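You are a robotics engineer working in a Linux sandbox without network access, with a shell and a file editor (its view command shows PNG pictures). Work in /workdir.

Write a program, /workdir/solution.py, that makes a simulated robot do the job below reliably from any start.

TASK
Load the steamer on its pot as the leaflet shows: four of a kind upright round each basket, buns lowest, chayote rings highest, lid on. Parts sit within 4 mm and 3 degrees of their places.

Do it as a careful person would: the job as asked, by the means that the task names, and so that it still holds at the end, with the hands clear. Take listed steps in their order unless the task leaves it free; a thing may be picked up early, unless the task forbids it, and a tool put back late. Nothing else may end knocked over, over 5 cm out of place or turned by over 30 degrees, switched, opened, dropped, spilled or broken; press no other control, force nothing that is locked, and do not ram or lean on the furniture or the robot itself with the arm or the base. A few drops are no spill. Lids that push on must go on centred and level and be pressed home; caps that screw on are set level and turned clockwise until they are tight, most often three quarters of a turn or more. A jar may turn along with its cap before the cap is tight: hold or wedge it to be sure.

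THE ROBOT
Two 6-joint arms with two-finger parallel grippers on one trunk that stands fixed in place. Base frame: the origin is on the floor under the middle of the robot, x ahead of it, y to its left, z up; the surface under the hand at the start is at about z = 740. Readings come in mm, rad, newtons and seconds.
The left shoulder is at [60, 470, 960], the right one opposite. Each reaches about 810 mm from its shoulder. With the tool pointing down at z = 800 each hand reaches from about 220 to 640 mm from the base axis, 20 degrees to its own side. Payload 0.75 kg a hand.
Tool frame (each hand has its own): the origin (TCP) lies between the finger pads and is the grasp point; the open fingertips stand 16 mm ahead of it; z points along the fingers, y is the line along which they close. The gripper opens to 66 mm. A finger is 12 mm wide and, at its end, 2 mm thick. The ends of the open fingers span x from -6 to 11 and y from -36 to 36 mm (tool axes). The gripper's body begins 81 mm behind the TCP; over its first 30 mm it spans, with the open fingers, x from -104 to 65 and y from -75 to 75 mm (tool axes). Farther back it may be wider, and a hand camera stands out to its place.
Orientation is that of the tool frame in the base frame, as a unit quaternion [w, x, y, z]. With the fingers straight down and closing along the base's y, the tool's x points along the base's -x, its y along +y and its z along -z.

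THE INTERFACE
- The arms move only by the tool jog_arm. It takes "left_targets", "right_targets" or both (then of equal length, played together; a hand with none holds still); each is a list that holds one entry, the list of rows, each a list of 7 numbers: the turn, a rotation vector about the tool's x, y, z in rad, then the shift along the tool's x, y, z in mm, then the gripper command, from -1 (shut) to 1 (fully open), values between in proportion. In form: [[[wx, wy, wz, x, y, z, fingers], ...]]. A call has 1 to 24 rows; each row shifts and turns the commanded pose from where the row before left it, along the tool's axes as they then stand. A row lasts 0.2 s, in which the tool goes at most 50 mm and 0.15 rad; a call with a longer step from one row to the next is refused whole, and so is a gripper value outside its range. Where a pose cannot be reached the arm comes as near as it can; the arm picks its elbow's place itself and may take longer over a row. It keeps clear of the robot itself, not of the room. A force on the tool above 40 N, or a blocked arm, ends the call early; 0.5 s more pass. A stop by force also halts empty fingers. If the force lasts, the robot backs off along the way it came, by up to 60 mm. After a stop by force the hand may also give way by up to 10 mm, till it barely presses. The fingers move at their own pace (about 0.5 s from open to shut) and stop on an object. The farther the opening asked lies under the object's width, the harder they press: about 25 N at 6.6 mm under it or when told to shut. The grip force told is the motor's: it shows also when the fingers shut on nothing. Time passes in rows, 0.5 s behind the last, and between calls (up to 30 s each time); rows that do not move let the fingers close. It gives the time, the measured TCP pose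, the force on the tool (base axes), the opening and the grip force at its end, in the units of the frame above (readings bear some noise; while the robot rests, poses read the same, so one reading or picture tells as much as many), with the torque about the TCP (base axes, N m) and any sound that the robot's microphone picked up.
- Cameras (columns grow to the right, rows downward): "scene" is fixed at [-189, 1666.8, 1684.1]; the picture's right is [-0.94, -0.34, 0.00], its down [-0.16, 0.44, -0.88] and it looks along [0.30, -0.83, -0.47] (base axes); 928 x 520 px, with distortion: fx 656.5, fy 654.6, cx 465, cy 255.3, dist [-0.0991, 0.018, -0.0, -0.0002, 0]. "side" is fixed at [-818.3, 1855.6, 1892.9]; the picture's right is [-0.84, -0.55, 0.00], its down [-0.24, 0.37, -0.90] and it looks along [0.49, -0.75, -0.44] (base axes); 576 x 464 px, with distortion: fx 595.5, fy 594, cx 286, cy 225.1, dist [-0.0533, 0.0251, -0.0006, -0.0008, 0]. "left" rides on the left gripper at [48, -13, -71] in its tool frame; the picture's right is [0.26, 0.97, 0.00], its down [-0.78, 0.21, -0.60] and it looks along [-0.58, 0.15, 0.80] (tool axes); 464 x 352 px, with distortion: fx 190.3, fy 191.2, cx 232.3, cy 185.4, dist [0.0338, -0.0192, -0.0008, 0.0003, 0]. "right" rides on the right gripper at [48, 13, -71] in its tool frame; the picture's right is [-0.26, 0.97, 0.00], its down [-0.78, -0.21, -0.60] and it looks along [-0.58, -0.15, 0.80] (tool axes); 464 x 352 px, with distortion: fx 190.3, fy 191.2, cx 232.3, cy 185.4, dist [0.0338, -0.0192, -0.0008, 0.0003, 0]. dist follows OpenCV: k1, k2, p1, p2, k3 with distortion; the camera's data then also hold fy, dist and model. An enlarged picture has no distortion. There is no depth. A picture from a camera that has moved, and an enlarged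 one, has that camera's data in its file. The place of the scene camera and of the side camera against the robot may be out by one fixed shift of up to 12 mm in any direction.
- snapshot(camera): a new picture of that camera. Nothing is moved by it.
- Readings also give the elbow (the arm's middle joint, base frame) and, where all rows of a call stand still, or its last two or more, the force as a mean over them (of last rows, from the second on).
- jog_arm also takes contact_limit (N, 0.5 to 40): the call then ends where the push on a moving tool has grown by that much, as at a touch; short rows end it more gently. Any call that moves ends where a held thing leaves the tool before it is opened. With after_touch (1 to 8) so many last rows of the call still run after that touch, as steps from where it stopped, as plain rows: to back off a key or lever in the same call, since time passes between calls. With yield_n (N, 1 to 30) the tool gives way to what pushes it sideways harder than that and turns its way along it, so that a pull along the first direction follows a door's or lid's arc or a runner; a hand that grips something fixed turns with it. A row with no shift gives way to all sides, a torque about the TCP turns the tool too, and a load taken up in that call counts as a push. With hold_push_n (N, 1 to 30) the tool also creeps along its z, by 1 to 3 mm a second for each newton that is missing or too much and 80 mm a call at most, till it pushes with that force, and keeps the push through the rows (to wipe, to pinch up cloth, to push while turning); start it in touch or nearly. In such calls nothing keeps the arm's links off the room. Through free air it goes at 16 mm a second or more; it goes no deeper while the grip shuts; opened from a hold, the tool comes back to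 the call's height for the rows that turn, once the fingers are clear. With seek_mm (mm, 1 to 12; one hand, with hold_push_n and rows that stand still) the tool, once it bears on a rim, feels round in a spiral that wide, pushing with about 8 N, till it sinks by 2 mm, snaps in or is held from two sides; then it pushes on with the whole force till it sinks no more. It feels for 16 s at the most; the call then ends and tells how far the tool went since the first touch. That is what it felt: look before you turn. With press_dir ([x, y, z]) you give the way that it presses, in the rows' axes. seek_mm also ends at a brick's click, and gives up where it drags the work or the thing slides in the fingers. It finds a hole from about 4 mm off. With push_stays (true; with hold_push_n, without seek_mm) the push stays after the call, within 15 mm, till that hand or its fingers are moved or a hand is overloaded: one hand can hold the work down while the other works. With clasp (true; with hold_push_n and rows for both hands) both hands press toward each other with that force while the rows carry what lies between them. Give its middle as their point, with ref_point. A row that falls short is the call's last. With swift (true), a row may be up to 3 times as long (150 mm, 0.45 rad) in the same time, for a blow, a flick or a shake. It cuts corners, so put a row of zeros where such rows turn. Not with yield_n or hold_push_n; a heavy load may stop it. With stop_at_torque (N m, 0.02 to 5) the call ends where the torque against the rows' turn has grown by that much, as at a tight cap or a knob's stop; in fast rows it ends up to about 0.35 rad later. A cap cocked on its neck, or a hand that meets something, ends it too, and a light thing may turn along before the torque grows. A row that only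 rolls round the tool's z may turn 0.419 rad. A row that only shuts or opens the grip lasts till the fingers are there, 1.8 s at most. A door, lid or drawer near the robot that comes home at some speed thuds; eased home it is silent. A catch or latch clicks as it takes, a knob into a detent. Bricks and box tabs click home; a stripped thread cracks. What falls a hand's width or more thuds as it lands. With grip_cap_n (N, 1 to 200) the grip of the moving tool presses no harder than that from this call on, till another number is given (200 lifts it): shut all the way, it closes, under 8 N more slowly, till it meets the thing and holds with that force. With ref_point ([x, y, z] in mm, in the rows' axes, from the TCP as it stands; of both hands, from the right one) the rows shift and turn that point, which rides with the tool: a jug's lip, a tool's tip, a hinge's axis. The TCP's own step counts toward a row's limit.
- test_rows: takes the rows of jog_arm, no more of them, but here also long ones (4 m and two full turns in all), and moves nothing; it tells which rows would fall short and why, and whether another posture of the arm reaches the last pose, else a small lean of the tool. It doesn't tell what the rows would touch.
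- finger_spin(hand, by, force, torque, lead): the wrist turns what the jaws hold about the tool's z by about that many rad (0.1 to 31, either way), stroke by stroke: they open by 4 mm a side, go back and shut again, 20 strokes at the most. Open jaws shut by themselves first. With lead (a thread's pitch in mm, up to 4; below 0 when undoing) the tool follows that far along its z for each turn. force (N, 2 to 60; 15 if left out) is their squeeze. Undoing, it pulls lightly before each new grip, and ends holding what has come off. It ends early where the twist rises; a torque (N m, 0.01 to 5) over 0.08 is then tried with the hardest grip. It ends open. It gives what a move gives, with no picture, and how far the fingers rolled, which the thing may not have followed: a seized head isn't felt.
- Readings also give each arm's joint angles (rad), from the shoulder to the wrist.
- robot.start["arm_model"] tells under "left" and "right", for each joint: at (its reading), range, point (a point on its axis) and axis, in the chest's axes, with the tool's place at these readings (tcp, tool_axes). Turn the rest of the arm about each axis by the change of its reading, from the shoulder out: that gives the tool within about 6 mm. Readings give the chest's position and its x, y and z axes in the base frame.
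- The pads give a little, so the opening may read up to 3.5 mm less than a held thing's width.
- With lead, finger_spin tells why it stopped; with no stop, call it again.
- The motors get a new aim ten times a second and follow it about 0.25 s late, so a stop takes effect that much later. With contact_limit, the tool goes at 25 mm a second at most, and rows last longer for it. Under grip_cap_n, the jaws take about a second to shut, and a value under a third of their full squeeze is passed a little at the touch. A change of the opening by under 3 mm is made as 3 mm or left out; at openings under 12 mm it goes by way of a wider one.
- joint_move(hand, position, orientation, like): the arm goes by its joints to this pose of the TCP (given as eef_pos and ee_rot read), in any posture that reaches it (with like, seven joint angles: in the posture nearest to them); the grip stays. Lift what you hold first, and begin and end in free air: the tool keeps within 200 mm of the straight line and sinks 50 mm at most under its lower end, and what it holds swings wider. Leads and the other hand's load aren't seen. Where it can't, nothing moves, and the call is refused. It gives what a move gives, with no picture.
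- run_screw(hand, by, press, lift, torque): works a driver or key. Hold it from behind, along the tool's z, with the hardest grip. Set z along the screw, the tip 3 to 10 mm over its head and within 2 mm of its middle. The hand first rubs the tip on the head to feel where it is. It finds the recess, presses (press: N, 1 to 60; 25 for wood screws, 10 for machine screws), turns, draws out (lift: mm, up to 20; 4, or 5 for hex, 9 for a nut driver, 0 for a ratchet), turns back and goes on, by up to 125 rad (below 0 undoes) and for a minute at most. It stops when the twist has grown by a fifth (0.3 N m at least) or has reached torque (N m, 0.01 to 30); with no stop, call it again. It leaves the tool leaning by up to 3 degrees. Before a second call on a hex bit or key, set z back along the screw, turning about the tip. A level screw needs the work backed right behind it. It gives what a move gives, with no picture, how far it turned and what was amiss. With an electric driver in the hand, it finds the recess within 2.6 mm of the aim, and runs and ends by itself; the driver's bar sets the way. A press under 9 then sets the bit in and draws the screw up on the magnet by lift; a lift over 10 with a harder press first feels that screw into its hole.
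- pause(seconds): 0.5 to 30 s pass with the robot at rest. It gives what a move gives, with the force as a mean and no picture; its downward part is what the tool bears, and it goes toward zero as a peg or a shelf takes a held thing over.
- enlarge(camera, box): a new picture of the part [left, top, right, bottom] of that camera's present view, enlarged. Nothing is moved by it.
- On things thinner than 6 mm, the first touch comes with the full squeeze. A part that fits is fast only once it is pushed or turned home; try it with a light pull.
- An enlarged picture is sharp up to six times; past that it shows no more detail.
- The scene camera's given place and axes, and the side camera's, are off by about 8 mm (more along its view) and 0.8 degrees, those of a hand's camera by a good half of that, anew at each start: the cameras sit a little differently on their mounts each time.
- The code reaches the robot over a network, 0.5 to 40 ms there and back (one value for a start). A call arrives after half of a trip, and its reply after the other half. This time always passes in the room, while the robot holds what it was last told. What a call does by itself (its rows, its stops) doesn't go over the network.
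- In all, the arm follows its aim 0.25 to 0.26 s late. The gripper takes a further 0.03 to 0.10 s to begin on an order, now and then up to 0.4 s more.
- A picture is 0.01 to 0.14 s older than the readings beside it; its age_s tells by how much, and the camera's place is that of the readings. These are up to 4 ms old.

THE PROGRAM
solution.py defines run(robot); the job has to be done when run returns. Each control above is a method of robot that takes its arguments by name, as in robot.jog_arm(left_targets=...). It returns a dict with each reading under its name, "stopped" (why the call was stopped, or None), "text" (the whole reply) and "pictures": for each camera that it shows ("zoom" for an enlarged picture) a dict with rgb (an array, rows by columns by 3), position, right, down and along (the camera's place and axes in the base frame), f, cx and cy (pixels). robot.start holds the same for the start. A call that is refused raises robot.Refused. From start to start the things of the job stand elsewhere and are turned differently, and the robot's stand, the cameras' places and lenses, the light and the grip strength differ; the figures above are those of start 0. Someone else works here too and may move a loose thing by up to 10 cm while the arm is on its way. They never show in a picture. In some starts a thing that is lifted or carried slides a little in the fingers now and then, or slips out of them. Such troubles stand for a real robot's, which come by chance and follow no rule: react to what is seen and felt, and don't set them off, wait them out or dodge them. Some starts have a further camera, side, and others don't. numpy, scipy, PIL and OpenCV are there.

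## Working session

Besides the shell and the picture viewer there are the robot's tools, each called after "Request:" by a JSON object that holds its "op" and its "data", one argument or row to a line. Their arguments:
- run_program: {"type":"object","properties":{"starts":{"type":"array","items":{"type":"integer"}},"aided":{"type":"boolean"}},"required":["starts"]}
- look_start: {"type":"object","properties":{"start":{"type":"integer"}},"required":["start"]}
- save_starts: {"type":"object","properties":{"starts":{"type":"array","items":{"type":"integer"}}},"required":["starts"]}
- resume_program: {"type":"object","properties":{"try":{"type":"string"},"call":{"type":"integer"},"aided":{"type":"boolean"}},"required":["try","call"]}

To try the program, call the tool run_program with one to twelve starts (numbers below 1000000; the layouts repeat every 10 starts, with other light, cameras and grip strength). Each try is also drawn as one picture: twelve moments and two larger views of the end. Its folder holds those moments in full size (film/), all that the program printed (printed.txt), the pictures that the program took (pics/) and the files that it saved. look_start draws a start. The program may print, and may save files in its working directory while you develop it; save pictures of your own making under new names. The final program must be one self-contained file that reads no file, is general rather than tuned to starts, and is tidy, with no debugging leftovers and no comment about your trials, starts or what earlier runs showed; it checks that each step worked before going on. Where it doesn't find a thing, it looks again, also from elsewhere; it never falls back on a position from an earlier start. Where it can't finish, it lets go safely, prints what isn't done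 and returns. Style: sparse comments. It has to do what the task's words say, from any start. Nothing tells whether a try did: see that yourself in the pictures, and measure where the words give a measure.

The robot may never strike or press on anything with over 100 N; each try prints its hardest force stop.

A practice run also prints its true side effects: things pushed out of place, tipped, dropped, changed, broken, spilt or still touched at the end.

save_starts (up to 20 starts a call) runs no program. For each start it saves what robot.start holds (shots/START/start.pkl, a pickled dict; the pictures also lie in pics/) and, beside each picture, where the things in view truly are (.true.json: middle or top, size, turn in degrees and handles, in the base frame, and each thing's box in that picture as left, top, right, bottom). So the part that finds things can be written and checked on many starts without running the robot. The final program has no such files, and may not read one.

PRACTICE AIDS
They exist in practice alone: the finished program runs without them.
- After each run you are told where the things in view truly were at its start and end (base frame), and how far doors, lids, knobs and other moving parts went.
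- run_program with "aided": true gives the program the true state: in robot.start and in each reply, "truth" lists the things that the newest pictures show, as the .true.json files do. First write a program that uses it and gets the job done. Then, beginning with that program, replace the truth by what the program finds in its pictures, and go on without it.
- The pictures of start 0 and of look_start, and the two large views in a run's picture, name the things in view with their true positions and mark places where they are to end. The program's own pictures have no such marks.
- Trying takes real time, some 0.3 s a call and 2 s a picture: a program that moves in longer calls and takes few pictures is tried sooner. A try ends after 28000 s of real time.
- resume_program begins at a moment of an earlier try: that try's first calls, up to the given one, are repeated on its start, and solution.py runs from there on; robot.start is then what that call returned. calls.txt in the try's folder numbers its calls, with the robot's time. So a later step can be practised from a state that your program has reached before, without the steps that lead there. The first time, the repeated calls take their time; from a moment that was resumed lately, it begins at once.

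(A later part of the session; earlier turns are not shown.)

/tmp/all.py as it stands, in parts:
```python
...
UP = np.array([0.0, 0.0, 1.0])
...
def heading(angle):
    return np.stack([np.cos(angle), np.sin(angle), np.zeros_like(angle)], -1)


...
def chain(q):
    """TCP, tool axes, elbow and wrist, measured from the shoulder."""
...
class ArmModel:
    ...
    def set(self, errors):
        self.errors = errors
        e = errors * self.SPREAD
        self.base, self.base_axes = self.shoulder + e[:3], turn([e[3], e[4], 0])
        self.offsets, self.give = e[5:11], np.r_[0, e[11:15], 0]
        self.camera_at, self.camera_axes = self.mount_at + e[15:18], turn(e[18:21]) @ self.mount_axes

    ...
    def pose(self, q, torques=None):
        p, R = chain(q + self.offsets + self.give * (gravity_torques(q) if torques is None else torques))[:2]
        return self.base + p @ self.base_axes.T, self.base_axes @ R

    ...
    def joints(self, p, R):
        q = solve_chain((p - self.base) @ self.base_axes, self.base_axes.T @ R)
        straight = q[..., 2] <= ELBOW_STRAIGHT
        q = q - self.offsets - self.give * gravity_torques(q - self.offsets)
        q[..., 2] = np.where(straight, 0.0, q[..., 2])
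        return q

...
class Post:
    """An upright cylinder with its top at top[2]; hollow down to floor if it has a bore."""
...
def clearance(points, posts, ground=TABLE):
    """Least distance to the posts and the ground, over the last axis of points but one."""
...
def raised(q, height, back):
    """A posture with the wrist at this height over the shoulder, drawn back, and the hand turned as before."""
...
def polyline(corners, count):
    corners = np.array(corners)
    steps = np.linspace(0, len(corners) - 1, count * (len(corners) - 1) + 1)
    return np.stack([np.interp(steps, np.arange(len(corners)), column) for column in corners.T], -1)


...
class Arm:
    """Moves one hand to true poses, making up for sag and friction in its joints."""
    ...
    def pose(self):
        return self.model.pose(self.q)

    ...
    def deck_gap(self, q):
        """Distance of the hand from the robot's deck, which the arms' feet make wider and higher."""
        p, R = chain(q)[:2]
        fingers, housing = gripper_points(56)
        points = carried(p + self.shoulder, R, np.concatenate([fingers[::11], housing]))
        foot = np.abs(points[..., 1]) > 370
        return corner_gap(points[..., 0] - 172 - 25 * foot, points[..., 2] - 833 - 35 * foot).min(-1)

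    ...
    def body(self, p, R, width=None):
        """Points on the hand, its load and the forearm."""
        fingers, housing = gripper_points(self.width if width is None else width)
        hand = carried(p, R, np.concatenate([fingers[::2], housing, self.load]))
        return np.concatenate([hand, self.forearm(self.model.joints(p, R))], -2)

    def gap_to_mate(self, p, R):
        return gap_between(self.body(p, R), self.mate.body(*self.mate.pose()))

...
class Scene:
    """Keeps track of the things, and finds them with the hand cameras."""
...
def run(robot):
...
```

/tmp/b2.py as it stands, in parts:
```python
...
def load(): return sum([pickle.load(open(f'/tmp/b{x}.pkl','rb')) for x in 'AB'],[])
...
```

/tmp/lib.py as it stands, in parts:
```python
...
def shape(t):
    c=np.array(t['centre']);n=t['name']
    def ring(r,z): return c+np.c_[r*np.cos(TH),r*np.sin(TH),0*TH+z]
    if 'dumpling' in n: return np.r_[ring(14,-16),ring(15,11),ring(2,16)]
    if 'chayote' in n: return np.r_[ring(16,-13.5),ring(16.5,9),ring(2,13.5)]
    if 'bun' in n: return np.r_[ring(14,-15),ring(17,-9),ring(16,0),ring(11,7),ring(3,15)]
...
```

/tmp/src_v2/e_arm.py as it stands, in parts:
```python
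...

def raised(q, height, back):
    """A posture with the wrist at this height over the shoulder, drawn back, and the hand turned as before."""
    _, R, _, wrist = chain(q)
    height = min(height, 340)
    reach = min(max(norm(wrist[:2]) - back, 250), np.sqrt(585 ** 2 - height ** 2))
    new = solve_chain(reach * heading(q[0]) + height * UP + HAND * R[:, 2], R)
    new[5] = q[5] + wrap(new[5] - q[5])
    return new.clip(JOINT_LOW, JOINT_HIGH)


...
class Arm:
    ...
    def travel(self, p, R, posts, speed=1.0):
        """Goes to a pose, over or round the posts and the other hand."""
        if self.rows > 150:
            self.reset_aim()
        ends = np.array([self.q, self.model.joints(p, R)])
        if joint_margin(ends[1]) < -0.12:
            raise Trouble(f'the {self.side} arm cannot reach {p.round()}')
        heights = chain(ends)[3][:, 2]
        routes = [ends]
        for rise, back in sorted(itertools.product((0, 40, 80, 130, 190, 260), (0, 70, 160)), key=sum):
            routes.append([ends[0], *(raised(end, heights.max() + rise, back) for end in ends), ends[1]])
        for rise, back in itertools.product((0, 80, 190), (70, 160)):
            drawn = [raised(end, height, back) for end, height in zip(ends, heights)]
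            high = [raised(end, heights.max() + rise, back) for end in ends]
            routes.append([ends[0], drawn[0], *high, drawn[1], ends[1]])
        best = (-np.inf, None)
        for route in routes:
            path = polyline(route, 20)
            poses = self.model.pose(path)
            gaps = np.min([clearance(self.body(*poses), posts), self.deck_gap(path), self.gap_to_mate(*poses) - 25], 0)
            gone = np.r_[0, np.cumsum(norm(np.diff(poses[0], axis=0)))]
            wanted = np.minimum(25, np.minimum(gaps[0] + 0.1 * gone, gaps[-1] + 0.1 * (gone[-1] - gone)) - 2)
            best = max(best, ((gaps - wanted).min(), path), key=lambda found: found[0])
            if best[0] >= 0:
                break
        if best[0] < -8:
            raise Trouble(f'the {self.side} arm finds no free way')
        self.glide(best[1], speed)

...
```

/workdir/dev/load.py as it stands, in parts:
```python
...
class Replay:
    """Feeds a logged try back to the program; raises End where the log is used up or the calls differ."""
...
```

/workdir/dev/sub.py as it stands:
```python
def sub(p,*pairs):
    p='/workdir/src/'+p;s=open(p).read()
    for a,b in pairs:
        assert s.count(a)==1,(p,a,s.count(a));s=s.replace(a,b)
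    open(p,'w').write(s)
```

```bash
cd /workdir && cat src/f_scene.py
```

```text
# ---------------------------------------------------------------- the table and what is on it

def posts_of(thing):
    if thing.kind == 'pot':
        return [Post(thing.at, 78)] + [Post(thing.at + side * 82 * thing.axes[:, 0] - 12 * UP, 31) for side in (-1, 1)]
    if thing.kind == 'basket':
        return [Post(thing.at + 75 * thing.tilt * UP, 76)]
    if thing.kind == 'lid':
        return [Post(thing.at + 75 * thing.tilt * UP, 76), Post(thing.at + 22 * UP, 13)]
    return [Post(thing.at + 14 * UP, FOODS[thing.kind].width / 2 + 1 + 5 * np.sin(thing.tilt))]


def apart(a, b):
    return norm((a - b)[..., :2])


def stands_apart(piece, others):
    return all(apart(piece.at, other.at) > (28 if other.kind in FOODS else 85) for other in others)


def spread_out(joints, count):
    """Indices of postures that differ widely, in an order with short steps."""
    joints = joints * [2, 2, 1.5, 1.5, 1.5, 0.6]
    chosen = [norm(joints - joints.mean(0)).argmin()]
    while len(chosen) < count:
        chosen.append(norm(joints[:, None] - joints[chosen]).min(1).argmax())
    tour = [chosen.pop(0)]
    while chosen:
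        tour.append(chosen.pop(norm(joints[chosen] - joints[tour[-1]]).argmin()))
    return tour


def surroundings(thing):
    return thing.at + 42 * np.vstack([np.eye(3), -np.eye(3)]) if thing.kind in FOODS else circle(thing.at, 97)


class Scene:
    """Keeps track of the things, and finds them with the hand cameras."""

    def __init__(self, robot):
        self.robot = robot
        self.arms = self.left, self.right = Arm(robot, 'left'), Arm(robot, 'right')
        self.left.mate, self.right.mate = self.right, self.left
        self.stack, self.loose, self.served, self.phantoms = [], [], [], []
        self.leaflet = Post(at_height(WORK_AREA + BEHIND_POT, 1000), 150)
        self.unexplored = [Post(at_height(WORK_AREA, TABLE + 85), 900)]
        self.front, self.ground, self.room = 0.0, np.zeros((0, 3)), np.zeros(0)
        self.setbacks, self.chance = 0, np.random.default_rng(0)
        self.watched_from, self.shifts, self.skews = [], [], [0.0]
        self.unsure, self.handed_on, self.fallen = False, None, set()

    def posts(self, *but):
        things = [thing for thing in self.stack + self.loose if thing not in but]
        return [self.leaflet] + self.unexplored + [post for thing in things for post in posts_of(thing)]

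    def kinds_left(self):
        """The kinds of food that are not yet covered by a basket."""
        return list(FOODS)[min(max(len(self.stack) - 2, 0), 2):]

    def vary(self, ratings):
        """Blurs the ratings after a setback, so that the next attempt goes another way."""
        return ratings + 0.4 * min(self.setbacks, 4) * self.chance.random(np.shape(ratings))

    def nearer_arm(self, point):
        return min(self.arms, key=lambda arm: apart(arm.shoulder, point))

    def park(self, arm):
        p = arm.shoulder + [300, -20 * np.sign(arm.shoulder[1]), 70]
        if norm(arm.pose()[0] - p) > 30:
            arm.travel(p, tool_axes(0.0), self.posts())

    def move(self, arm, p, R, speed=1.0, gap=110):
        """Takes an arm to a pose, after getting the other one out of the way."""
        way = np.linspace(arm.q, arm.model.joints(p, R), 9)[3 if gap > 50 else -1:]
        if not arm.mate.held and arm.gap_to_mate(*arm.model.pose(way)).min() < gap:
            self.park(arm.mate)
        arm.travel(p, R, self.posts(), speed)

    def aim_at(self, arm, target, distance, elevation=1.4, away_from=(), clear_of=None):
        """Brings the camera to about that distance and elevation, on another side than the places away_from."""
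        distances = distance * np.array([1, 1.15, 1.35, 1.6, 2])
        p, R, eye = arm.viewpoints(target, distances, degrees(-40, 60, 5), self.posts())
        if not len(p):
            raise Trouble(f'the {arm.side} camera cannot be brought to look at {target.round()}')
        ways = unit(eye - target)
        sight = target + (eye - target)[:, None] * np.linspace(0.25, 1, 8)[:, None]
        cost = (0.25 * arm.effort(p, R) + 3 * np.log(norm(eye - target) / distance)
                + 3 * np.abs(np.arcsin(ways[:, 2]) - elevation) + 25 * (0.53 - ways[:, 2]).clip(0)
                + 3 * (clearance(sight, self.posts()) < 12))
        backdrop = target[0] - ways[:, 0] / ways[:, 2].clip(0.2) * 35
        cost = self.vary(cost) + 3 * ramp(self.front - backdrop, -25, 15)
        for place in away_from:
            cost += 4 * np.clip(ways @ unit(place - target) - 0.6, 0, 1)
        if clear_of is not None:
            cost += 10 * ramp(-gap_between(arm.body(p, R), clear_of), -75, -45)
            cost += 10 * hidden_share(circle(target, 72, 12), eye, clear_of)
        arm.preset_fingers(66)
        self.move(arm, p[cost.argmin()], R[cost.argmin()])

    def tour(self, arm, target, distances, count):
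        """Views of a target in widely differing postures."""
        p, R, _ = arm.viewpoints(target, distances, degrees(-30, 30, 10), self.posts())
        for i in spread_out(arm.model.joints(p, R), count) if len(p) else []:
            self.move(arm, p[i], R[i])
            yield arm.look()

    def note(self, thing):
        """Enters a loose thing, or moves the one known near there."""
        known = [other for other in self.loose
                 if other.kind == thing.kind and apart(other.at, thing.at) < (28 if thing.kind in FOODS else 110)]
        if known:
            known[0].at, known[0].axes = thing.at, thing.axes
        else:
            self.loose.append(thing)
        return known[0] if known else thing

    def in_the_open(self, view, point):
        """Whether the view shows the table round a point, steeply and past the stack."""
        sight = point + (view.at - point) * np.linspace(0.05, 1, 20)[:, None]
        return (view.steepness(point) > 0.62 and norm(view.at - point) < 480
                and clearance(sight, [self.leaflet, Post(self.stack[-1].at, 78)], 0) > 12)

    def notice_food(self, view, centre, half, but=None):
        """Enters the food that a view shows round a place, and strikes out what it should show but does not."""
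        centre = at_height(centre, MAT + 12)
        due = [piece for piece in self.pieces() if piece is not but and apart(piece.at, centre) < half
               and self.in_the_open(view, piece.at) and view.sees(circle(piece.at, 30, 8)).all()]
        seen = [but] if but else []
        for guess in itertools.chain(spot_food(view, self.kinds_left(), centre, half, self.front), due):
            doubts = sum(apart(guess.at, place) < 25 for place in self.phantoms)
            if doubts < 2 and self.in_the_open(view, guess.at) and stands_apart(guess, seen):
                piece = food_in([view], guess, 14, least=0.45 if guess in due else 0.58)
                if piece and stands_apart(piece, seen + self.ware()):
                    seen.append(self.note(Thing(piece.kind, piece.at, np.eye(3))))
        self.loose[:] = [thing for thing in self.loose if thing in seen or thing not in due]

    def notice_ware(self, view, centre, half):
        """Enters baskets and lid; a kind that has fallen may also lean on something or lie on the stack."""
        top = self.stack[-1]
        for kind in PITCH:
            found = [thing for thing in level_in(view, kind, at_height(centre, MAT + HEIGHT[kind]), half)
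                     if apart(thing.at, top.at) > 130]
            if kind in self.fallen:
                others = [top.at] + [other.at for other in self.ware() if other.tilt < 0.1 and other.kind != kind]
                leaning = leaning_in(view, kind, centre, half, others)
                self.log('leaning', leaning)
                if leaning and leaning.tilt > 0.1:
                    found.append(leaning)
                if norm(view.at - top.at) < 380:
                    found += level_in(view, kind, top.at + (PITCH[kind] + 6) * UP, 100)
            for thing in found:
                self.note(thing)

    def ware(self):
        return [thing for thing in self.stack + self.loose if thing.kind not in FOODS]

    def pieces(self):
        return [thing for thing in self.loose if thing.kind in FOODS]

    def lookouts(self, kind):
        """Places to look at, in the order in which things of this kind are likely there."""
        x, y, _ = self.leaflet.top - BEHIND_POT
        near = [(-110, 190), (110, 200), (110, 430), (-110, 430)]
        side = -1 if kind in FOODS else 1
        further = [(-190, side * dy) for dy in (0, 230, 460)] + [(170, 0), (0, side * 600)]
        places = [(dx, side * dy) for dx, dy in near] + further + [(dx, -side * dy) for dx, dy in near]
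        return [np.array([x + dx, y + dy, MAT]) for dx, dy in places]

    def look_round(self, place, elevation=1.35):
        arm = self.nearer_arm(place)
        self.aim_at(arm, place, 280, elevation)
        view = arm.look()
        self.notice_ware(view, place, 280)
        self.notice_food(view, place, 280)

    def search(self, kind):
        """The loose thing of this kind nearest to the robot's middle; looks over the table if none is known."""
        for elevation, place in itertools.product((1.35, 1.0), self.lookouts(kind)):
            known = [thing for thing in self.loose if thing.kind == kind]
            leaning = [thing for thing in known if kind not in FOODS and thing.tilt > 0.1]
            if known:
                return min(leaning or known, key=lambda thing: apart(thing.at, self.stack[0].at - [200, 0, 0]))
            self.look_round(place, elevation)
        self.phantoms, self.unsure, self.setbacks = [], True, self.setbacks + 3
        raise Trouble(f'no {kind} was found')

    def follow_stack(self, seen):
        """Moves the stack along with its top, which was seen here."""
        origin, spin = self.stack[-1].at, wrap(seen.yaw - self.stack[-1].yaw, np.pi)
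        R = about(2, spin * (abs(spin) > 0.025 or seen.kind == 'pot'))
        for thing in self.stack + self.served:
            thing.at, thing.axes = seen.at + R @ (thing.at - origin), R @ thing.axes

    def track_stack(self, view, least=22):
        """Corrects the stack's place by a view of its rim; tells whether it is still about there."""
        top = self.stack[-1]
        seen = ware_in(view, [Thing(top.kind, top.at, about(2, top.yaw))], (6, 6, 2, 0.003, 0.003), least)
        if not seen or norm(seen.at - top.at) > 7:
            return False
        self.follow_stack(Thing(top.kind, seen.at, top.axes))
        return True

    def find_stack(self):
        """Measures the stack anew, wherever it has been moved to."""
        top = self.stack[-1]
        arm = self.left if top.kind == 'pot' else self.nearer_arm(top.at + [0, 40, 0])
        eyes, seen = [], None
        unexplored, self.unexplored = self.unexplored, self.unexplored + [Post(top.at, 185)]
        try:
            for shift in (0, 0, 90, -90):
                self.aim_at(arm, top.at + [0, shift, 0], 240, 1.4, eyes)
                view = arm.look()
                eyes.append(view.at)
                rims = find_rims(view, POT_BAND if top.kind == 'pot' else BASKET_BAND, top.at, 190, 0)
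                if rims:
                    seen = Thing(top.kind, min(rims, key=lambda rim: apart(rim.centre, top.at)).centre, top.axes)
                    self.follow_stack(seen)
                    break
        finally:
            self.unexplored = unexplored
        if not seen:
            raise Trouble('the steamer was not found')
        self.aim_at(arm, top.at, 210, 1.5)
        view = arm.look_closely(circle(top.at, 125))
        seen = ware_in(view, [seen]) or seen
        if top.kind == 'pot':
            further = self.tour(arm, seen.at, (185, 230, 290), 8)
            steep = [view] + [other for other in further if other.steepness(seen.at) > 0.65]
            seen.axes = about(2, handle_yaw(steep, seen.at))
        self.follow_stack(seen)


# ---------------------------------------------------------------- first look round

class Survey(Scene):
    """Calibrates both arms on the pot and the baskets, and maps the table."""

    def calibrate_on_pot(self, arm, views, guess):
        """Looks at the pot in many postures; gives its marks, of which the last shows where it stands."""
        marks, covariance = [], np.eye(len(ArmModel.SPREAD))

        def take_in(view):
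            unsure = min(2 * uncertainty(arm.model, covariance, view.q), 0.08)
            view.place(2 + 30 * unsure)
            for sighting in find_rims(view, POT_BAND, guess, 300, unsure):
                if view.steepness(sighting.centre) > 0.5:
                    enter_sighting(marks, 'pot', sighting, (100, 100, 0.01), 12 + 900 * unsure)
            return adjust(arm.model, marks) if any(mark.sightings for mark in marks) else covariance

        covariance = take_in(views[0])
        for shift in (0, 130, -130):
            if not marks:
                self.aim_at(arm, guess + [0, shift, 0], 280)
                views.append(arm.look())
                covariance = take_in(views[-1])
        if not marks:
            raise Trouble('the pot was not found')
        if not self.stack:
            self.leaflet = Post(at_height(marks[-1].at + BEHIND_POT, 1000), 150)
        for view in self.tour(arm, marks[-1].at, (185, 230, 290), 8):
            views.append(view)
            covariance = take_in(view)
        for mark in marks:
            mark.sightings = []
        for view in views:
            covariance = take_in(view)
        marks = [mark for mark in marks if len(mark.sightings) > 1]
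        if not marks:
            raise Trouble('the pot was not seen well enough')
        return sorted(marks, key=lambda mark: views.index(mark.sightings[-1].view))

    def calibrate_on_baskets(self, arm, views, marks, further):
        """Takes in the baskets that the views so far and the further ones show, and then the fingertips."""
        middle = at_height(self.leaflet.top - BEHIND_POT + [0, 330, 0], MAT + HEIGHT['basket'])
        adjust(arm.model, marks)
        for view in itertools.chain(views[:], further):
            if view not in views:
                views.append(view)
            view.place()
            for basket, sighting in baskets_in(view, middle, 330):
                if basket.tilt < 0.045:
                    enter_sighting(marks, 'basket', sighting, (100, 100, 4), 20)
            adjust(arm.model, marks)
        views[0].place()
        adjust(arm.model, marks, finger_edges(views))
        for view in views:
            view.place()

    def views_of(self, arm, places, distance, elevation):
        for place in places:
            self.aim_at(arm, place, distance, elevation)
            yield arm.look()

    def map_table(self, views):
        """Notes the food, and the points of bare table and of the food's mat with the flat room round each."""
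        centre, votes, counts = at_height(self.stack[0].at, TABLE), 0, 0
        for view in views:
            for thing in self.ware():
                view.hide(thing.hull())
            points, pixels, seen = view.plan_view(centre, 300, 4.0)
            votes, counts = votes + seen * sample(view.wood().astype(np.float32), pixels), counts + seen
        bare = (votes > 0.5 * counts) | (apart(points, centre) < 82)
        bare = cv2.morphologyEx(np.uint8(bare), cv2.MORPH_CLOSE, np.uint8(disc(0, 16, 4) > 0))
        room = 4 * cv2.distanceTransform(np.pad(bare, 1), cv2.DIST_L2, 5)[1:-1, 1:-1]
        self.front = points[room > 12][:, 0].min() - 14
        for view in views[-4:]:
            self.notice_food(view, centre - [0, 320, 0], 340)
        mat, pieces = 0 * bare, [(thing.at - points[0, 0])[1::-1] / 4 for thing in self.pieces()]
        if pieces:
            cv2.fillConvexPoly(mat, cv2.convexHull(np.int32(pieces)), 1)
        room += 4 * cv2.distanceTransform(1 - bare, cv2.DIST_L2, 5) * mat
        points[bare == 0, 2] = MAT
        self.ground, self.room = points[room > 0], room[room > 0]

    def survey(self):
        self.stack, self.loose = [], []
        self.park(self.right)
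        lefts = [self.left.view_of(self.robot.start['pictures']['left'])]
        marks = self.calibrate_on_pot(self.left, lefts, WORK_AREA)
        pot = marks[-1]
        middle = at_height(pot.at + [0, 330, 0], MAT + HEIGHT['basket'])
        self.calibrate_on_baskets(self.left, lefts, marks, self.tour(self.left, middle, (250, 300, 350), 6))
        steep = [sighting.view for sighting in pot.sightings if sighting.view.steepness(pot.at) > 0.7]
        self.stack = [Thing('pot', pot.at, about(2, handle_yaw(steep, pot.at)))]
        for view in lefts[-6:]:
            self.notice_ware(view, middle, 330)
        self.park(self.left)

        rights = [self.right.view_of(self.robot.start['pictures']['right'])]
        shared = [Mark('basket', mark.at, (0.5, 0.5, 0.5))
                  for mark in marks if mark.kind == 'basket' and len(mark.sightings) > 2]
        marks = self.calibrate_on_pot(self.right, rights, pot.at)
        unmoved = [mark for mark in marks if norm(mark.at - pot.at) < 30]
        for mark in unmoved:
            mark.at, mark.loose = pot.at, (0.3, 0.3, 0.01)
        nearest = sorted((mark.at for mark in shared), key=lambda at: apart(at, self.right.shoulder))[:1]
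        further = itertools.chain(self.views_of(self.right, nearest, 260, 0.9),
                                  self.views_of(self.right, self.lookouts('bun')[:4], 300, 1.35))
        self.calibrate_on_baskets(self.right, rights, marks + shared, further)
        self.map_table(lefts + rights)
        self.unexplored = [Post(at_height(WORK_AREA, MAT), 900)]
        self.log('cal', self.left.model.errors, self.right.model.errors)
        self.log('world', self.stack, self.loose, (self.ground, self.room))
        if marks[-1] not in unmoved:
            self.find_stack()
```

```bash
cd /workdir && cat src/i_job.py; cat dev/load.py; cat /tmp/h1.py; cat dev/spy.py; cat dev/final.py; cat dev/build.sh
```

```text
# ---------------------------------------------------------------- the job

class Cook(Server):
    """Goes through the leaflet's steps, and tries again where one fails."""

    @property
    def faults(self):
        """What can end a step; a fit to a useless picture ends in one of the last three."""
        return Trouble, self.robot.Refused, ValueError, IndexError, cv2.error

    def free_hands(self):
        for arm in self.arms:
            if arm.held:
                arm.set_fingers(0)
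                if grips_well(arm, arm.held):
                    self.put_back(arm)
                else:
                    self.note_fall(arm)
            elif clearance(arm.body(*arm.pose()), self.posts()) < 12:
                arm.set_fingers(max(arm.width, 33 * (arm.fingers + 1)))
                arm.rise(50, 0.3)

    def take_stock(self):
        """Reads both arms anew, since a stop takes away their aims."""
        reply = self.robot.pause(seconds=1.0)
        for arm in self.arms:
            arm.note(reply)
            arm.aim = None

    def recover(self, trouble):
        """Gets both hands empty and clear after a step that failed."""
        for _ in range(4):
            try:
                if isinstance(trouble, (Halt, self.robot.Refused)):
                    self.take_stock()
                return self.free_hands()
            except self.faults as further:
                self.log('T', len(self.robot.log), 'in recovery', str(further)[:90])
                trouble = further
                self.setbacks += 1
        raise trouble

    def note_fall(self, arm):
        """Enters a thing that has slipped out, at the place under the hand."""
        thing, top = arm.holding(), self.stack[-1]
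        arm.let_go()
        arm.rise(40)
        print(f'A {thing.kind} has slipped out of the {arm.side} hand.')
        if thing.kind in FOODS:
            self.unsure = self.unsure or apart(thing.at, top.at) < 130
            level = MAT + FOODS[thing.kind].foot
        else:
            level = MAT + HEIGHT[thing.kind]
            self.fallen.add(thing.kind)
        if apart(thing.at, top.at) > 70:
            self.loose.append(Thing(thing.kind, at_height(thing.at, level), about(2, thing.yaw)))
        elif thing.kind not in FOODS:
            level = self.place_for(thing.kind)[2]
            self.loose.append(Thing(thing.kind, at_height(thing.at, level), about(2, thing.yaw)))

    def attempt(self, step, *arguments):
        """Does a step; after a failure, gets ready for another attempt."""
        try:
            step(*arguments)
        except self.faults as trouble:
            self.log('T', len(self.robot.log), (str(trouble) if isinstance(trouble, Trouble) else repr(trouble))[:90])
            self.setbacks += 1
            self.recover(trouble)
            if self.setbacks > 8:
                raise
            if self.setbacks > 2:
                self.tidy_up()
            return False
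        self.setbacks = 0
        return True

    def insist(self, step, *arguments):
        while not self.attempt(step, *arguments):
            pass

    def put_on_basket(self):
        """Stacks a basket; the pot is first slid nearer if need be, by more than a few cm only as a last resort."""
        while len(self.stack) == 1 and len(self.shifts) < 4:
            pot, again = self.stack[0], sum(self.shifts) > 30
            self.stack.append(Thing('basket', self.place_for('basket'), pot.axes))
            worst = self.slot_ratings('bun').max(0).min()
            self.stack.pop()
            if worst > (-3.5 if again else -1.3) and apart(pot.at, self.left.shoulder) < (715 if again else 700):
                break
            self.shift_pot(42 if again else 42 - sum(self.shifts))
        self.stack_up('basket')

    def review_food(self, kind):
        """Examines the other pieces if this kind is not to be found, since one may have been mistaken."""
        pieces = self.pieces()
        for piece in pieces:
            piece.kind = piece.kind if piece.kind in self.kinds_left() else kind
        if self.setbacks > 3 and all(piece.kind != kind for piece in pieces):
            for piece in pieces:
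                if piece in self.loose:
                    self.examine_food(piece)

    def serve_next(self, kind, tolerance):
        self.review_food(kind)
        astray = [piece for piece in self.served if self.misfit(piece, kind) > tolerance]
        piece = max(astray, key=lambda piece: self.vary(self.misfit(piece, kind) / 50)) if astray else self.search(kind)
        if not astray:
            self.examine_food(piece)
        self.serve(kind, piece)

    def fill(self, kind):
        """Serves until a look into the basket shows four pieces in their places."""
        for step in range(45):
            tolerance = min(2.6 + 0.07 * max(step - 14, 0), 3.6)
            full = len(self.served) == 4 and all(self.misfit(piece, kind) < tolerance for piece in self.served)
            if full or self.unsure:
                setbacks, self.setbacks = self.setbacks, 0
                self.insist(self.check_basket)
                self.setbacks = setbacks
                if len(self.served) == 4 and all(self.misfit(piece, kind) < tolerance + 0.2 for piece in self.served):
                    return
            self.attempt(self.serve_next, kind, tolerance)
        raise Trouble(f'the {kind}s did not get into their places')

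    def tidy_up(self):
        """Puts down what is held, and takes both hands away."""
        for arm in 2 * self.arms:
            try:
                self.free_hands()
                self.park(arm)
            except self.faults:
                self.take_stock()


def run(robot):
    cook = Cook(robot)
    steps = [('find the pot and the parts', cook.insist, cook.survey)]
    for kind in FOODS:
        steps += [(f'put on the basket for the {kind}s', cook.insist, cook.put_on_basket),
                  (f'set four {kind}s round it', cook.fill, kind)]
    steps.append(('put on the lid', cook.insist, cook.stack_up, 'lid'))
    try:
        while steps:
            _, step, *arguments = steps[0]
            step(*arguments)
            steps.pop(0)
        print('The steamer is loaded.')
    except cook.faults as trouble:
        print(f'Stopped because {trouble}. Not done: ' + '; '.join(step[0] for step in steps) + '.')
    cook.tidy_up()
import glob,pickle,time,sys,json,os
def _src(upto='z'):
    return ''.join(open(f).read() for f in sorted(glob.glob('/workdir/src/?_*.py')) if os.path.basename(f)[0]<=upto)
exec(compile(_src(),'/tmp/all.py','exec'));open('/tmp/all.py','w').write(_src())
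np.set_printoptions(precision=2,suppress=True,linewidth=200)
def sheet(ims,cols=4,name='a',scale=1):
    ims=[np.clip(i,0,255).astype(np.uint8) for i in ims];ims=[i if i.ndim==3 else np.dstack([i]*3) for i in ims]
    H=max(i.shape[0] for i in ims);W=max(i.shape[1] for i in ims)
    ims=[np.pad(i,((0,H-i.shape[0]),(0,W-i.shape[1]),(0,0))) for i in ims]
    while len(ims)%cols: ims.append(ims[0]*0)
    im=np.vstack([np.hstack(ims[i:i+cols]) for i in range(0,len(ims),cols)])
    if scale!=1: im=cv2.resize(im,None,fx=scale,fy=scale,interpolation=cv2.INTER_AREA if scale<1 else cv2.INTER_CUBIC)
    cv2.imwrite(f'/workdir/v/{name}.png',im[...,::-1])
def dots(im,u,col=(0,255,0),r=0,k=1):
    for p in np.reshape(u,(-1,2)):
        if np.abs(p).max()<5000: cv2.circle(im,(int(round((p[0]+.5)*k-.5)),int(round((p[1]+.5)*k-.5))),r,col,-1)
def start_of(s): return pickle.load(open(f'/workdir/shots/{s}/start.pkl','rb'))
def truth_of(s):
    th={}
    for f in glob.glob(f'/workdir/shots/{s}/pics/*.true.json'):
        for t in json.load(open(f))['things']: th[(t['name'],tuple(t['centre']))]=t
    return list(th.values())
def spy(run):
    d=pickle.load(open(glob.glob(f'/workdir/runs/{run}/spy.pkl')[0],'rb'));return d
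def pic_of(entry):
    p=list(entry[2]['pictures'].values())[0];return {**p,'rgb':cv2.imdecode(p['rgb'],1)}
def aims_of(d,side):
    out=[];p=R=None
    for n,(name,k,r) in enumerate(d['log']):
        if name=='joint_move' and k['hand']==side:
            w,x,y,z=k['orientation'];p=np.array(k['position']);R=Rotation.from_quat([x,y,z,w]).as_matrix();A=[solve_chain(p-SHOULDER[side],R)]
        elif name=='jog_arm' and side+'_targets' in k:
            A=[]
            for row in k[side+'_targets'][0]:
                p=p+R@row[3:6];R=R@turn(row[:3]);A.append(solve_chain(p-SHOULDER[side],R))
        elif name=='pause' and p is not None: A=[solve_chain(p-SHOULDER[side],R)]
        else: continue
        pp,RR=read_pose(r,side);out.append((n,np.array(A),solve_chain(pp-SHOULDER[side],RR),r))
    return out

def model_from_start(start,side):
    m=ArmModel(side,start);View(m,start['pictures'][side],66).balance_white();return m
class Replay:
    """Feeds a logged try back to the program; raises End where the log is used up or the calls differ."""
    class Refused(Exception): pass
    class End(BaseException): pass
    def __init__(s,run): s.d=spy(run);s.start=s.d['start'];s.n=0;s.notes=[];s.t=0
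    @property
    def log(s): return range(s.n)
    def __getattr__(s,name):
        def call(**k):
            if s.n>=len(s.d['log']) or s.d['log'][s.n][0]!=name: raise Replay.End(f'{s.n} {name}')
            r=s.d['log'][s.n][2];s.n+=1
            if isinstance(r,str): raise s.Refused(r)
            return {'text':'',**r,'pictures':{c:{**p,'rgb':cv2.imdecode(p['rgb'],1)} for c,p in r['pictures'].items()}}
        return call
def pics(d,side=None): return [(n,pic_of(e)) for n,e in enumerate(d['log']) if e[0] in('snapshot','enlarge') and side in(None,e[1]['camera'])]
def cal_of(d,side,w=None):
    m=model_from_start(d['start'],side);m.set([n for n in d['notes'] if n[1]=='cal'][-1][2+(side=='right')]);return m
def width_at(d,n,side):
    return [e[2][side+'_gripper_width'] for e in d['log'][:n] if isinstance(e[2],dict) and side+'_gripper_width' in e[2]][-1]
def view_at(d,n,m):
    side=d['log'][n][1]['camera'];return View(m,pic_of(d['log'][n]),width_at(d,n,side))
import glob,os,sys
src=open('/workdir/dev/load.py').read().replace("'/workdir/src/?_*.py'","'/tmp/src_v2/?_*.py'").replace("open('/tmp/all.py','w').write(_src())","")
exec(src)
import multiprocessing as mp
cv2.setNumThreads(1)
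Scene.log=lambda self,*a:None
K=[0]
def free_spots(self, piece):
    points = self.ground
    cost = np.max([apart(points, arm.shoulder) for arm in self.arms], 0)
    cost += 6 * (55 - self.room).clip(0) + 4 * (160 - apart(points, self.stack[0].at)).clip(0)
    cost += K[0]*(self.front+120-points[:,0]).clip(0)
    for thing in self.loose + self.stack[:1]:
        if thing is not piece:
            gap = apart(points, thing.at) - 60 * (thing.kind not in FOODS)
            cost += np.where(gap < 52, np.inf, 12 * (75 - gap).clip(0))
    cost[(points[:, 0] < 225) | (self.room < 24) | (apart(points, piece.at) < 36 * (piece.tilt < ASLANT))] = np.inf
    while cost.min(initial=np.inf) < 1300+K[0]*80:
        spot = points[cost.argmin()]
        cost[apart(points, spot) < 36] = np.inf
        yield spot
Server.free_spots=free_spots
old=Server.set_aside;ROWS=[]
def hook(self,piece,index=None):
    if index is not None and piece.tilt<ASLANT:
        row=[];st=self.chance.bit_generator.state
        for k in (0,2,5):
            K[0]=k;spot=next(self.spare_spots(piece,index))
            standing=Thing(piece.kind,spot+FOODS[piece.kind].foot*UP,np.eye(3))
            with self.without(piece):
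                onward=max(np.minimum(self.ways_to_take(arm,standing).best_by_lean().rating,self.ways_to_slot(arm,piece,index).rating).max() for arm in self.arms)
            row+=[spot[0]-self.front,spot[1],spot[2],onward,self.plan_aside(piece,spot).rating]
        ROWS.append(row);K[0]=0;self.chance.bit_generator.state=st
    return old(self,piece,index)
Server.set_aside=hook
def one(name):
    ROWS.clear();r=Replay(name)
    try: run(r)
    except Replay.End as e: print('END',name,e)
    return name,np.array(ROWS)
with mp.Pool(2) as p:
    for name,R in p.imap(one,['029_start%d'%s for s in (170,171,172,183,174,175,176,177,178,179)]):
        if len(R): print(name,len(R),*['| edge %3.0f (%3.0f) y %4.0f mat %.1f on %.1f/%.1f plan %.1f'%(np.mean(R[:,j]),R[:,j].min(),R[:,j+1].mean(),(R[:,j+2]>745).mean(),R[:,j+3].mean(),R[:,j+3].min(),R[:,j+4].min()) for j in (0,5,10)],flush=True)


import pickle as _pk, time as _tm
np.set_printoptions(precision=1, suppress=True, linewidth=200)
def plain(x):
    if isinstance(x, (list, tuple)): return type(x)(plain(i) for i in x)
    if isinstance(x, dict): return {k: plain(v) for k, v in x.items()}
    if isinstance(x, (Thing, Grip)): return dict(x.__dict__)
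    return x
class Spy:
    def __init__(s, robot):
        s.r = robot; s.start = robot.start; s.Refused = robot.Refused; s.log = []; s.notes = []; s.truth = {}; s.t = 0
    def __getattr__(s, name):
        f = getattr(s.r, name)
        def call(**k):
            try: r = f(**k)
            except s.r.Refused as e:
                print('REFUSED', name, e); s.log.append((name, k, str(e))); raise
            keep = {a: b for a, b in r.items() if a not in ('text', 'pictures')}
            keep['pictures'] = {c: {**p, 'rgb': cv2.imencode('.png', p['rgb'])[1]} for c, p in r.get('pictures', {}).items()}
            if r.get('stopped'): keep['text'] = r['text']
            s.t = r.get('t', s.t); s.log.append((name, k, keep)); s.last = r
            return r
        return call
    def save(s):
        s.notes = plain(s.notes)
        _pk.dump(dict(start={k: v for k, v in s.start.items() if k != 'text'}, log=s.log, notes=s.notes), open('spy.pkl', 'wb'))

def log(self, *a):
    import copy
    self.robot.notes.append((len(self.robot.log), *copy.deepcopy(a)))
    if a[0] == 'T': print(*a)
Scene.log = log
go = run

def run(robot):
    import traceback
    robot = Spy(robot)
    try: go(robot)
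    except Exception as e:
        open('trace.txt', 'w').write(traceback.format_exc()); print('EXC', repr(e), [f'{f.name}:{f.lineno}' for f in traceback.extract_tb(e.__traceback__)][-4:])
    finally: robot.save()
import glob,ast,re,builtins
s=''.join(open(f).read() for f in sorted(glob.glob('/workdir/src/?_*.py')))
s=''.join(l for l in s.splitlines(True) if not l.strip().startswith('self.log('))
open('/workdir/solution.py','w').write(s)
t=ast.parse(s)
words=re.findall(r'[A-Za-z_]\w*',s)
from collections import Counter
c=Counter(words)
print('used once:',[n.name for n in ast.walk(t) if isinstance(n,(ast.FunctionDef,ast.ClassDef)) and c[n.name]==1],
      [w for w in c if w.isupper() and c[w]==1 and len(w)>2],[a for a in set(re.findall(r'self\.(\w+)',s)) if c[a]==1])
for f in ast.walk(t):
    if isinstance(f,ast.FunctionDef):
        st={n.id for n in ast.walk(f) if isinstance(n,ast.Name) and isinstance(n.ctx,ast.Store)}|{a.arg for a in f.args.args}
        ld={n.id for n in ast.walk(f) if isinstance(n,ast.Name) and isinstance(n.ctx,ast.Load)}
        if st-ld-{'_','self'}: print('unused in',f.name,st-ld-{'_','self'})
allst={n.id for n in ast.walk(t) if isinstance(n,ast.Name) and isinstance(n.ctx,ast.Store)}|{n.name for n in ast.walk(t) if isinstance(n,(ast.FunctionDef,ast.ClassDef))}|{n.arg for n in ast.walk(t) if isinstance(n,ast.arg)}|{(a.asname or a.name) for n in ast.walk(t) if isinstance(n,(ast.Import,ast.ImportFrom)) for a in n.names}|{n.name for n in ast.walk(t) if isinstance(n,ast.ExceptHandler)}
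print('undefined:',{n.id for n in ast.walk(t) if isinstance(n,ast.Name)}-allst-set(dir(builtins)))
print(s.count('\n'),'lines; longest',max(map(len,s.splitlines())))
#!/bin/bash
cd /workdir; cat src/?_*.py > solution.py; for f in "$@"; do cat dev/$f.py >> solution.py; done; python3 -m py_compile solution.py && wc -l solution.py
```

```bash
cd /workdir && cat > /tmp/t1.py <<'EOF'
exec(open('/workdir/dev/load.py').read())
import multiprocessing as mp, copy
cv2.setNumThreads(1)
Scene.log=lambda self,*a:None
old=Arm.travel;CASES=[]
def hook(self,p,R,posts,speed=1.0):
    try: return old(self,p,R,posts,speed)
    except Trouble as e:
        if 'free way' in str(e):
            CASES.append(dict(n=self.robot.n,side=self.side,q=self.q.copy(),p=p,R=R,posts=[dict(x.__dict__) for x in posts],width=self.width,load=self.load,err=self.model.errors.copy(),mq=self.mate.q.copy(),mw=self.mate.width,merr=self.mate.model.errors.copy()))
            ends=np.array([self.q,self.model.joints(p,R)])
            path=polyline(ends,10);poses=self.model.pose(path)
            print(self.robot.n,'from',self.pose()[0].round(),'to',p.round(),'mate',self.mate.pose()[0].round(),'q',ends.round(2))
            print(' clear',clearance(self.body(*poses),posts).round(),'\n deck',self.deck_gap(path).round(),'\n mate',self.gap_to_mate(*poses).round())
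        raise
Arm.travel=hook
def one(name):
    CASES.clear();r=Replay(name)
    try: run(r)
    except Replay.End as e: print('END',name,e)
    pickle.dump(CASES,open(f'/tmp/cases_{name}.pkl','wb'))
with mp.Pool(2) as p:
    p.map(one,['030_start178','030_start187'])
EOF
time python3 /tmp/t1.py
```

```text
673 from [ 361.  449. 1030.] to [338. -78. 827.] mate [ 361. -450. 1028.] q [[-0.07 -0.18  1.87  0.04  1.45 -0.05]
 [-1.12  1.01  0.71  0.09  1.25  2.81]]
 clear [242. 208. 172. 127.  93.  47.  -0. -31. -38. -32.  19.] 
 deck [214. 232. 268. 285. 302. 289. 260. 219. 182. 129.  82.] 
 mate [748. 709. 668. 608. 542. 478. 428. 401. 355. 307. 292.]
677 from [ 361.  449. 1030.] to [342. -80. 825.] mate [ 360. -451. 1029.] q [[-0.07 -0.18  1.87  0.04  1.45 -0.05]
 [-1.11  1.04  0.66  0.09  1.27  2.82]]
 clear [242. 209. 171. 126.  94.  48.   1. -29. -38. -29.  21.] 
 deck [214. 233. 269. 288. 305. 293. 263. 222. 184. 131.  83.] 
 mate [749. 710. 669. 609. 543. 479. 428. 401. 354. 306. 291.]
682 from [ 361.  449. 1030.] to [339. -80. 826.] mate [ 361. -451. 1030.] q [[-0.07 -0.18  1.87  0.04  1.45 -0.05]
 [-1.12  1.03  0.68  0.09  1.26  2.81]]
 clear [242. 208. 171. 126.  93.  47.   0. -31. -38. -29.  22.] 
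 deck [214. 232. 269. 287. 303. 291. 262. 220. 183. 130.  81.] 
 mate [749. 710. 668. 608. 542. 478. 427. 401. 354. 306. 292.]
686 from [ 361.  449. 1030.] to [340. -81. 826.] mate [ 359. -449. 1031.] q [[-0.07 -0.18  1.87  0.04  1.45 -0.05]
 [-1.12  1.04  0.65  0.09  1.27  2.82]]
 clear [242. 209. 171. 126.  94.  47.   1. -30. -38. -28.  23.] 
 deck [214. 233. 270. 288. 305. 293. 263. 222. 184. 131.  83.] 
 mate [747. 708. 667. 607. 540. 476. 425. 398. 352. 303. 289.]
The steamer is loaded.
real	2m49.616s
user	3m55.335s
sys	0m2.498s
```

```bash
cd /workdir && cat > /tmp/t2.py <<'EOF'
exec(open('/workdir/dev/load.py').read())
class Fake:
    pass
for name in ('030_start187','030_start178'):
    C=pickle.load(open(f'/tmp/cases_{name}.pkl','rb'));r=Replay(name)
    print(name,len(C))
    for c in C[::4]:
        a,m=Arm(r,c['side']),Arm(r,'right' if c['side']=='left' else 'left');a.mate=m;m.mate=a
        a.model.set(c['err']);m.model.set(c['merr']);a.q=c['q'];m.q=c['mq'];a.width=c['width'];m.width=c['mw'];a.load=c['load']
        posts=[Post(**x) for x in c['posts']]
        print([(x.top.round(),x.radius) for x in posts])
        ends=np.array([a.q,a.model.joints(c['p'],c['R'])]);heights=chain(ends)[3][:,2]
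        print('R',c['R'].round(2).tolist(),heights,a.width)
        for rise,back in sorted(itertools.product((0,40,80,130,190,260),(0,70,160)),key=sum):
            route=[ends[0],*(raised(e,heights.max()+rise,back) for e in ends),ends[1]]
            path=polyline(route,20);poses=a.model.pose(path);B=a.body(*poses)
            g=clearance(B,posts);i=g.argmin()
            which=np.argmin([clearance(B[i],[x],0) for x in posts])
            pt=np.argmin([clearance(B[i][j:j+1],[posts[which]],0) for j in range(B.shape[1])])
            print(rise,back,'min',g.min().round(),'at',i,'post',which,'pt',pt,'of',B.shape[1],B[i][pt].round(),'deck',a.deck_gap(path).min().round(),'end',g[-1].round(),g[40::4].round())
EOF
python3 /tmp/t2.py
```

```text
030_start187 4
[(array([ 719.,  102., 1000.]), 150), (array([480.,  60., 750.]), 900), (array([383.,  98., 811.]), 78), (array([464.,  90., 799.]), 31), (array([301., 107., 799.]), 31), (array([382.,  99., 858.]), 76), (array([382.,  98., 906.]), 76), (array([383.,  98., 954.]), 76), (array([528., 506., 778.]), 76), (array([528., 506., 800.]), 13), (array([342., -81., 780.]), np.float64(17.5))]
R [[0.7, -0.71, 0.12], [-0.7, -0.71, -0.12], [0.17, 0.0, -0.98]] [270.87  63.9 ] 40.1
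0 0 min 14.0 at 53 post 7 pt 115 of 215 [363.  11. 960.] deck 82.0 end 19.0 [78. 59. 43. 19. 17. 19.]
40 0 min 15.0 at 55 post 7 pt 115 of 215 [364.   9. 950.] deck 82.0 end 19.0 [109.  74.  53.  34.  15.  19.]
0 70 min 13.0 at 53 post 7 pt 115 of 215 [362.  13. 960.] deck 82.0 end 19.0 [76. 56. 42. 19. 16. 19.]
80 0 min 14.0 at 55 post 7 pt 115 of 215 [363.  11. 958.] deck 82.0 end 19.0 [136.  91.  60.  39.  16.  19.]
40 70 min 15.0 at 55 post 7 pt 115 of 215 [364.   9. 950.] deck 82.0 end 19.0 [109.  74.  53.  34.  15.  19.]
130 0 min 14.0 at 55 post 7 pt 115 of 215 [363.  11. 958.] deck 82.0 end 19.0 [136.  91.  60.  39.  16.  19.]
80 70 min 14.0 at 55 post 7 pt 115 of 215 [363.  11. 958.] deck 82.0 end 19.0 [136.  91.  60.  39.  16.  19.]
0 160 min 4.0 at 55 post 7 pt 115 of 215 [358.  22. 947.] deck 82.0 end 19.0 [68. 40. 28. 19.  6. 19.]
190 0 min 14.0 at 55 post 7 pt 115 of 215 [363.  11. 958.] deck 82.0 end 19.0 [136.  91.  60.  39.  16.  19.]
40 160 min 6.0 at 55 post 7 pt 115 of 215 [358.  21. 957.] deck 82.0 end 19.0 [107.  70.  41.  28.   9.  19.]
130 70 min 14.0 at 55 post 7 pt 115 of 215 [363.  11. 958.] deck 82.0 end 19.0 [136.  91.  60.  39.  16.  19.]
80 160 min 10.0 at 56 post 7 pt 115 of 215 [361.  15. 949.] deck 82.0 end 19.0 [135.  92.  53.  35.  10.  19.]
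190 70 min 14.0 at 55 post 7 pt 115 of 215 [363.  11. 958.] deck 82.0 end 19.0 [136.  91.  60.  39.  16.  19.]
260 0 min 14.0 at 55 post 7 pt 115 of 215 [363.  11. 958.] deck 82.0 end 19.0 [136.  91.  60.  39.  16.  19.]
130 160 min 10.0 at 56 post 7 pt 115 of 215 [361.  15. 949.] deck 82.0 end 19.0 [135.  92.  53.  35.  10.  19.]
260 70 min 14.0 at 55 post 7 pt 115 of 215 [363.  11. 958.] deck 82.0 end 19.0 [136.  91.  60.  39.  16.  19.]
190 160 min 10.0 at 56 post 7 pt 115 of 215 [361.  15. 949.] deck 82.0 end 19.0 [135.  92.  53.  35.  10.  19.]
260 160 min 10.0 at 56 post 7 pt 115 of 215 [361.  15. 949.] deck 82.0 end 19.0 [135.  92.  53.  35.  10.  19.]
030_start178 0
```

```bash
cd /workdir && cat > /tmp/e1.py <<'EOF'
exec(open('dev/sub.py').read())
sub('e_arm.py',
('''def raised(q, height, back):
    """A posture with the wrist at this height over the shoulder, drawn back, and the hand turned as before."""''',
'''def raised(q, height, back, swing=0.0):
    """A posture with the wrist at this height over the shoulder, drawn back and aside, the hand turned as before."""'''),
('''reach * heading(q[0]) + height * UP''','''reach * heading(q[0] + swing) + height * UP'''),
('''        best = (-np.inf, None)
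''','''        for rise, *swings in itertools.product((0, 80), (-0.1, 0.1), (-0.1, 0.1)):
            high = [raised(end, heights.max() + rise, 0, swing) for end, swing in zip(ends, swings)]
            routes.append([ends[0], *high, ends[1]])
        best = (-np.inf, None)
'''))
EOF
python3 /tmp/e1.py; cat > /tmp/t3.py <<'EOF'
exec(open('/workdir/dev/load.py').read())
def glide(self,path,speed):
    g=clearance(self.body(*self.model.pose(path)),posts);print('ok',len(path),g[-21::2].round(),g.min())
Arm.glide=glide
for name in ('030_start187','030_start178'):
    C=pickle.load(open(f'/tmp/cases_{name}.pkl','rb'));r=Replay(name)
    for c in C:
        a,m=Arm(r,c['side']),Arm(r,'right' if c['side']=='left' else 'left');a.mate=m;m.mate=a
        a.model.set(c['err']);m.model.set(c['merr']);a.q=c['q'];m.q=c['mq'];a.width=c['width'];m.width=c['mw'];a.load=c['load']
        posts=[Post(**x) for x in c['posts']]
        try: a.travel(c['p'],c['R'],posts)
        except Trouble as e: print(e)
EOF
python3 /tmp/t3.py; ls -la /tmp/cases_*; head -c 1500 runs/030_start178/printed.txt
```

```text
ok 61 [107.  97.  87.  76.  64.  46.  31.  26.  24.  21.  19.] 19.4379710184553
ok 61 [106.  96.  86.  75.  63.  45.  31.  27.  25.  22.  21.] 21.29820702386725
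ok 61 [108.  97.  87.  77.  64.  46.  32.  28.  26.  23.  22.] 21.583095660704075
ok 61 [107.  97.  87.  77.  64.  46.  32.  28.  26.  24.  23.] 22.551159398576658
-rw-r--r-- 1 agent agent    5 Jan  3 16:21 /tmp/cases_030_start178.pkl
-rw-r--r-- 1 agent agent 6691 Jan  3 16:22 /tmp/cases_030_start187.pkl
T 316 a dumpling is not where it was
T 615 the left arm finds no free way
T 621 the left arm finds no free way
T 625 the left arm finds no free way
T 629 the left arm finds no free way
T 701 the left arm finds no free way
T 705 the left arm finds no free way
T 709 the left arm finds no free way
T 713 the left arm finds no free way
The steamer is loaded.
```

```bash
cd /workdir && cat > /tmp/t4.py <<'EOF'
exec(open('/workdir/dev/load.py').read())
import multiprocessing as mp, copy
cv2.setNumThreads(1)
Scene.log=lambda self,*a:None
old=Arm.glide
def glide(self,path,speed):
    if len(path)==61 and self.robot.n>600: print(self.robot.n,self.side,self.model.pose(path[-1])[0].round(),flush=True)
    return old(self,path,speed)
Arm.glide=glide
def one(name):
    r=Replay(name)
    try: run(r)
    except Replay.End as e: print('END',name,e,flush=True)
with mp.Pool(2) as p:
    p.map(one,['030_start178','030_start188'])
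EOF
time python3 /tmp/t4.py
```

```text
END 030_start188 213 joint_move
END 030_start178 239 jog_arm
real	1m8.275s
user	2m12.087s
sys	0m1.868s
```

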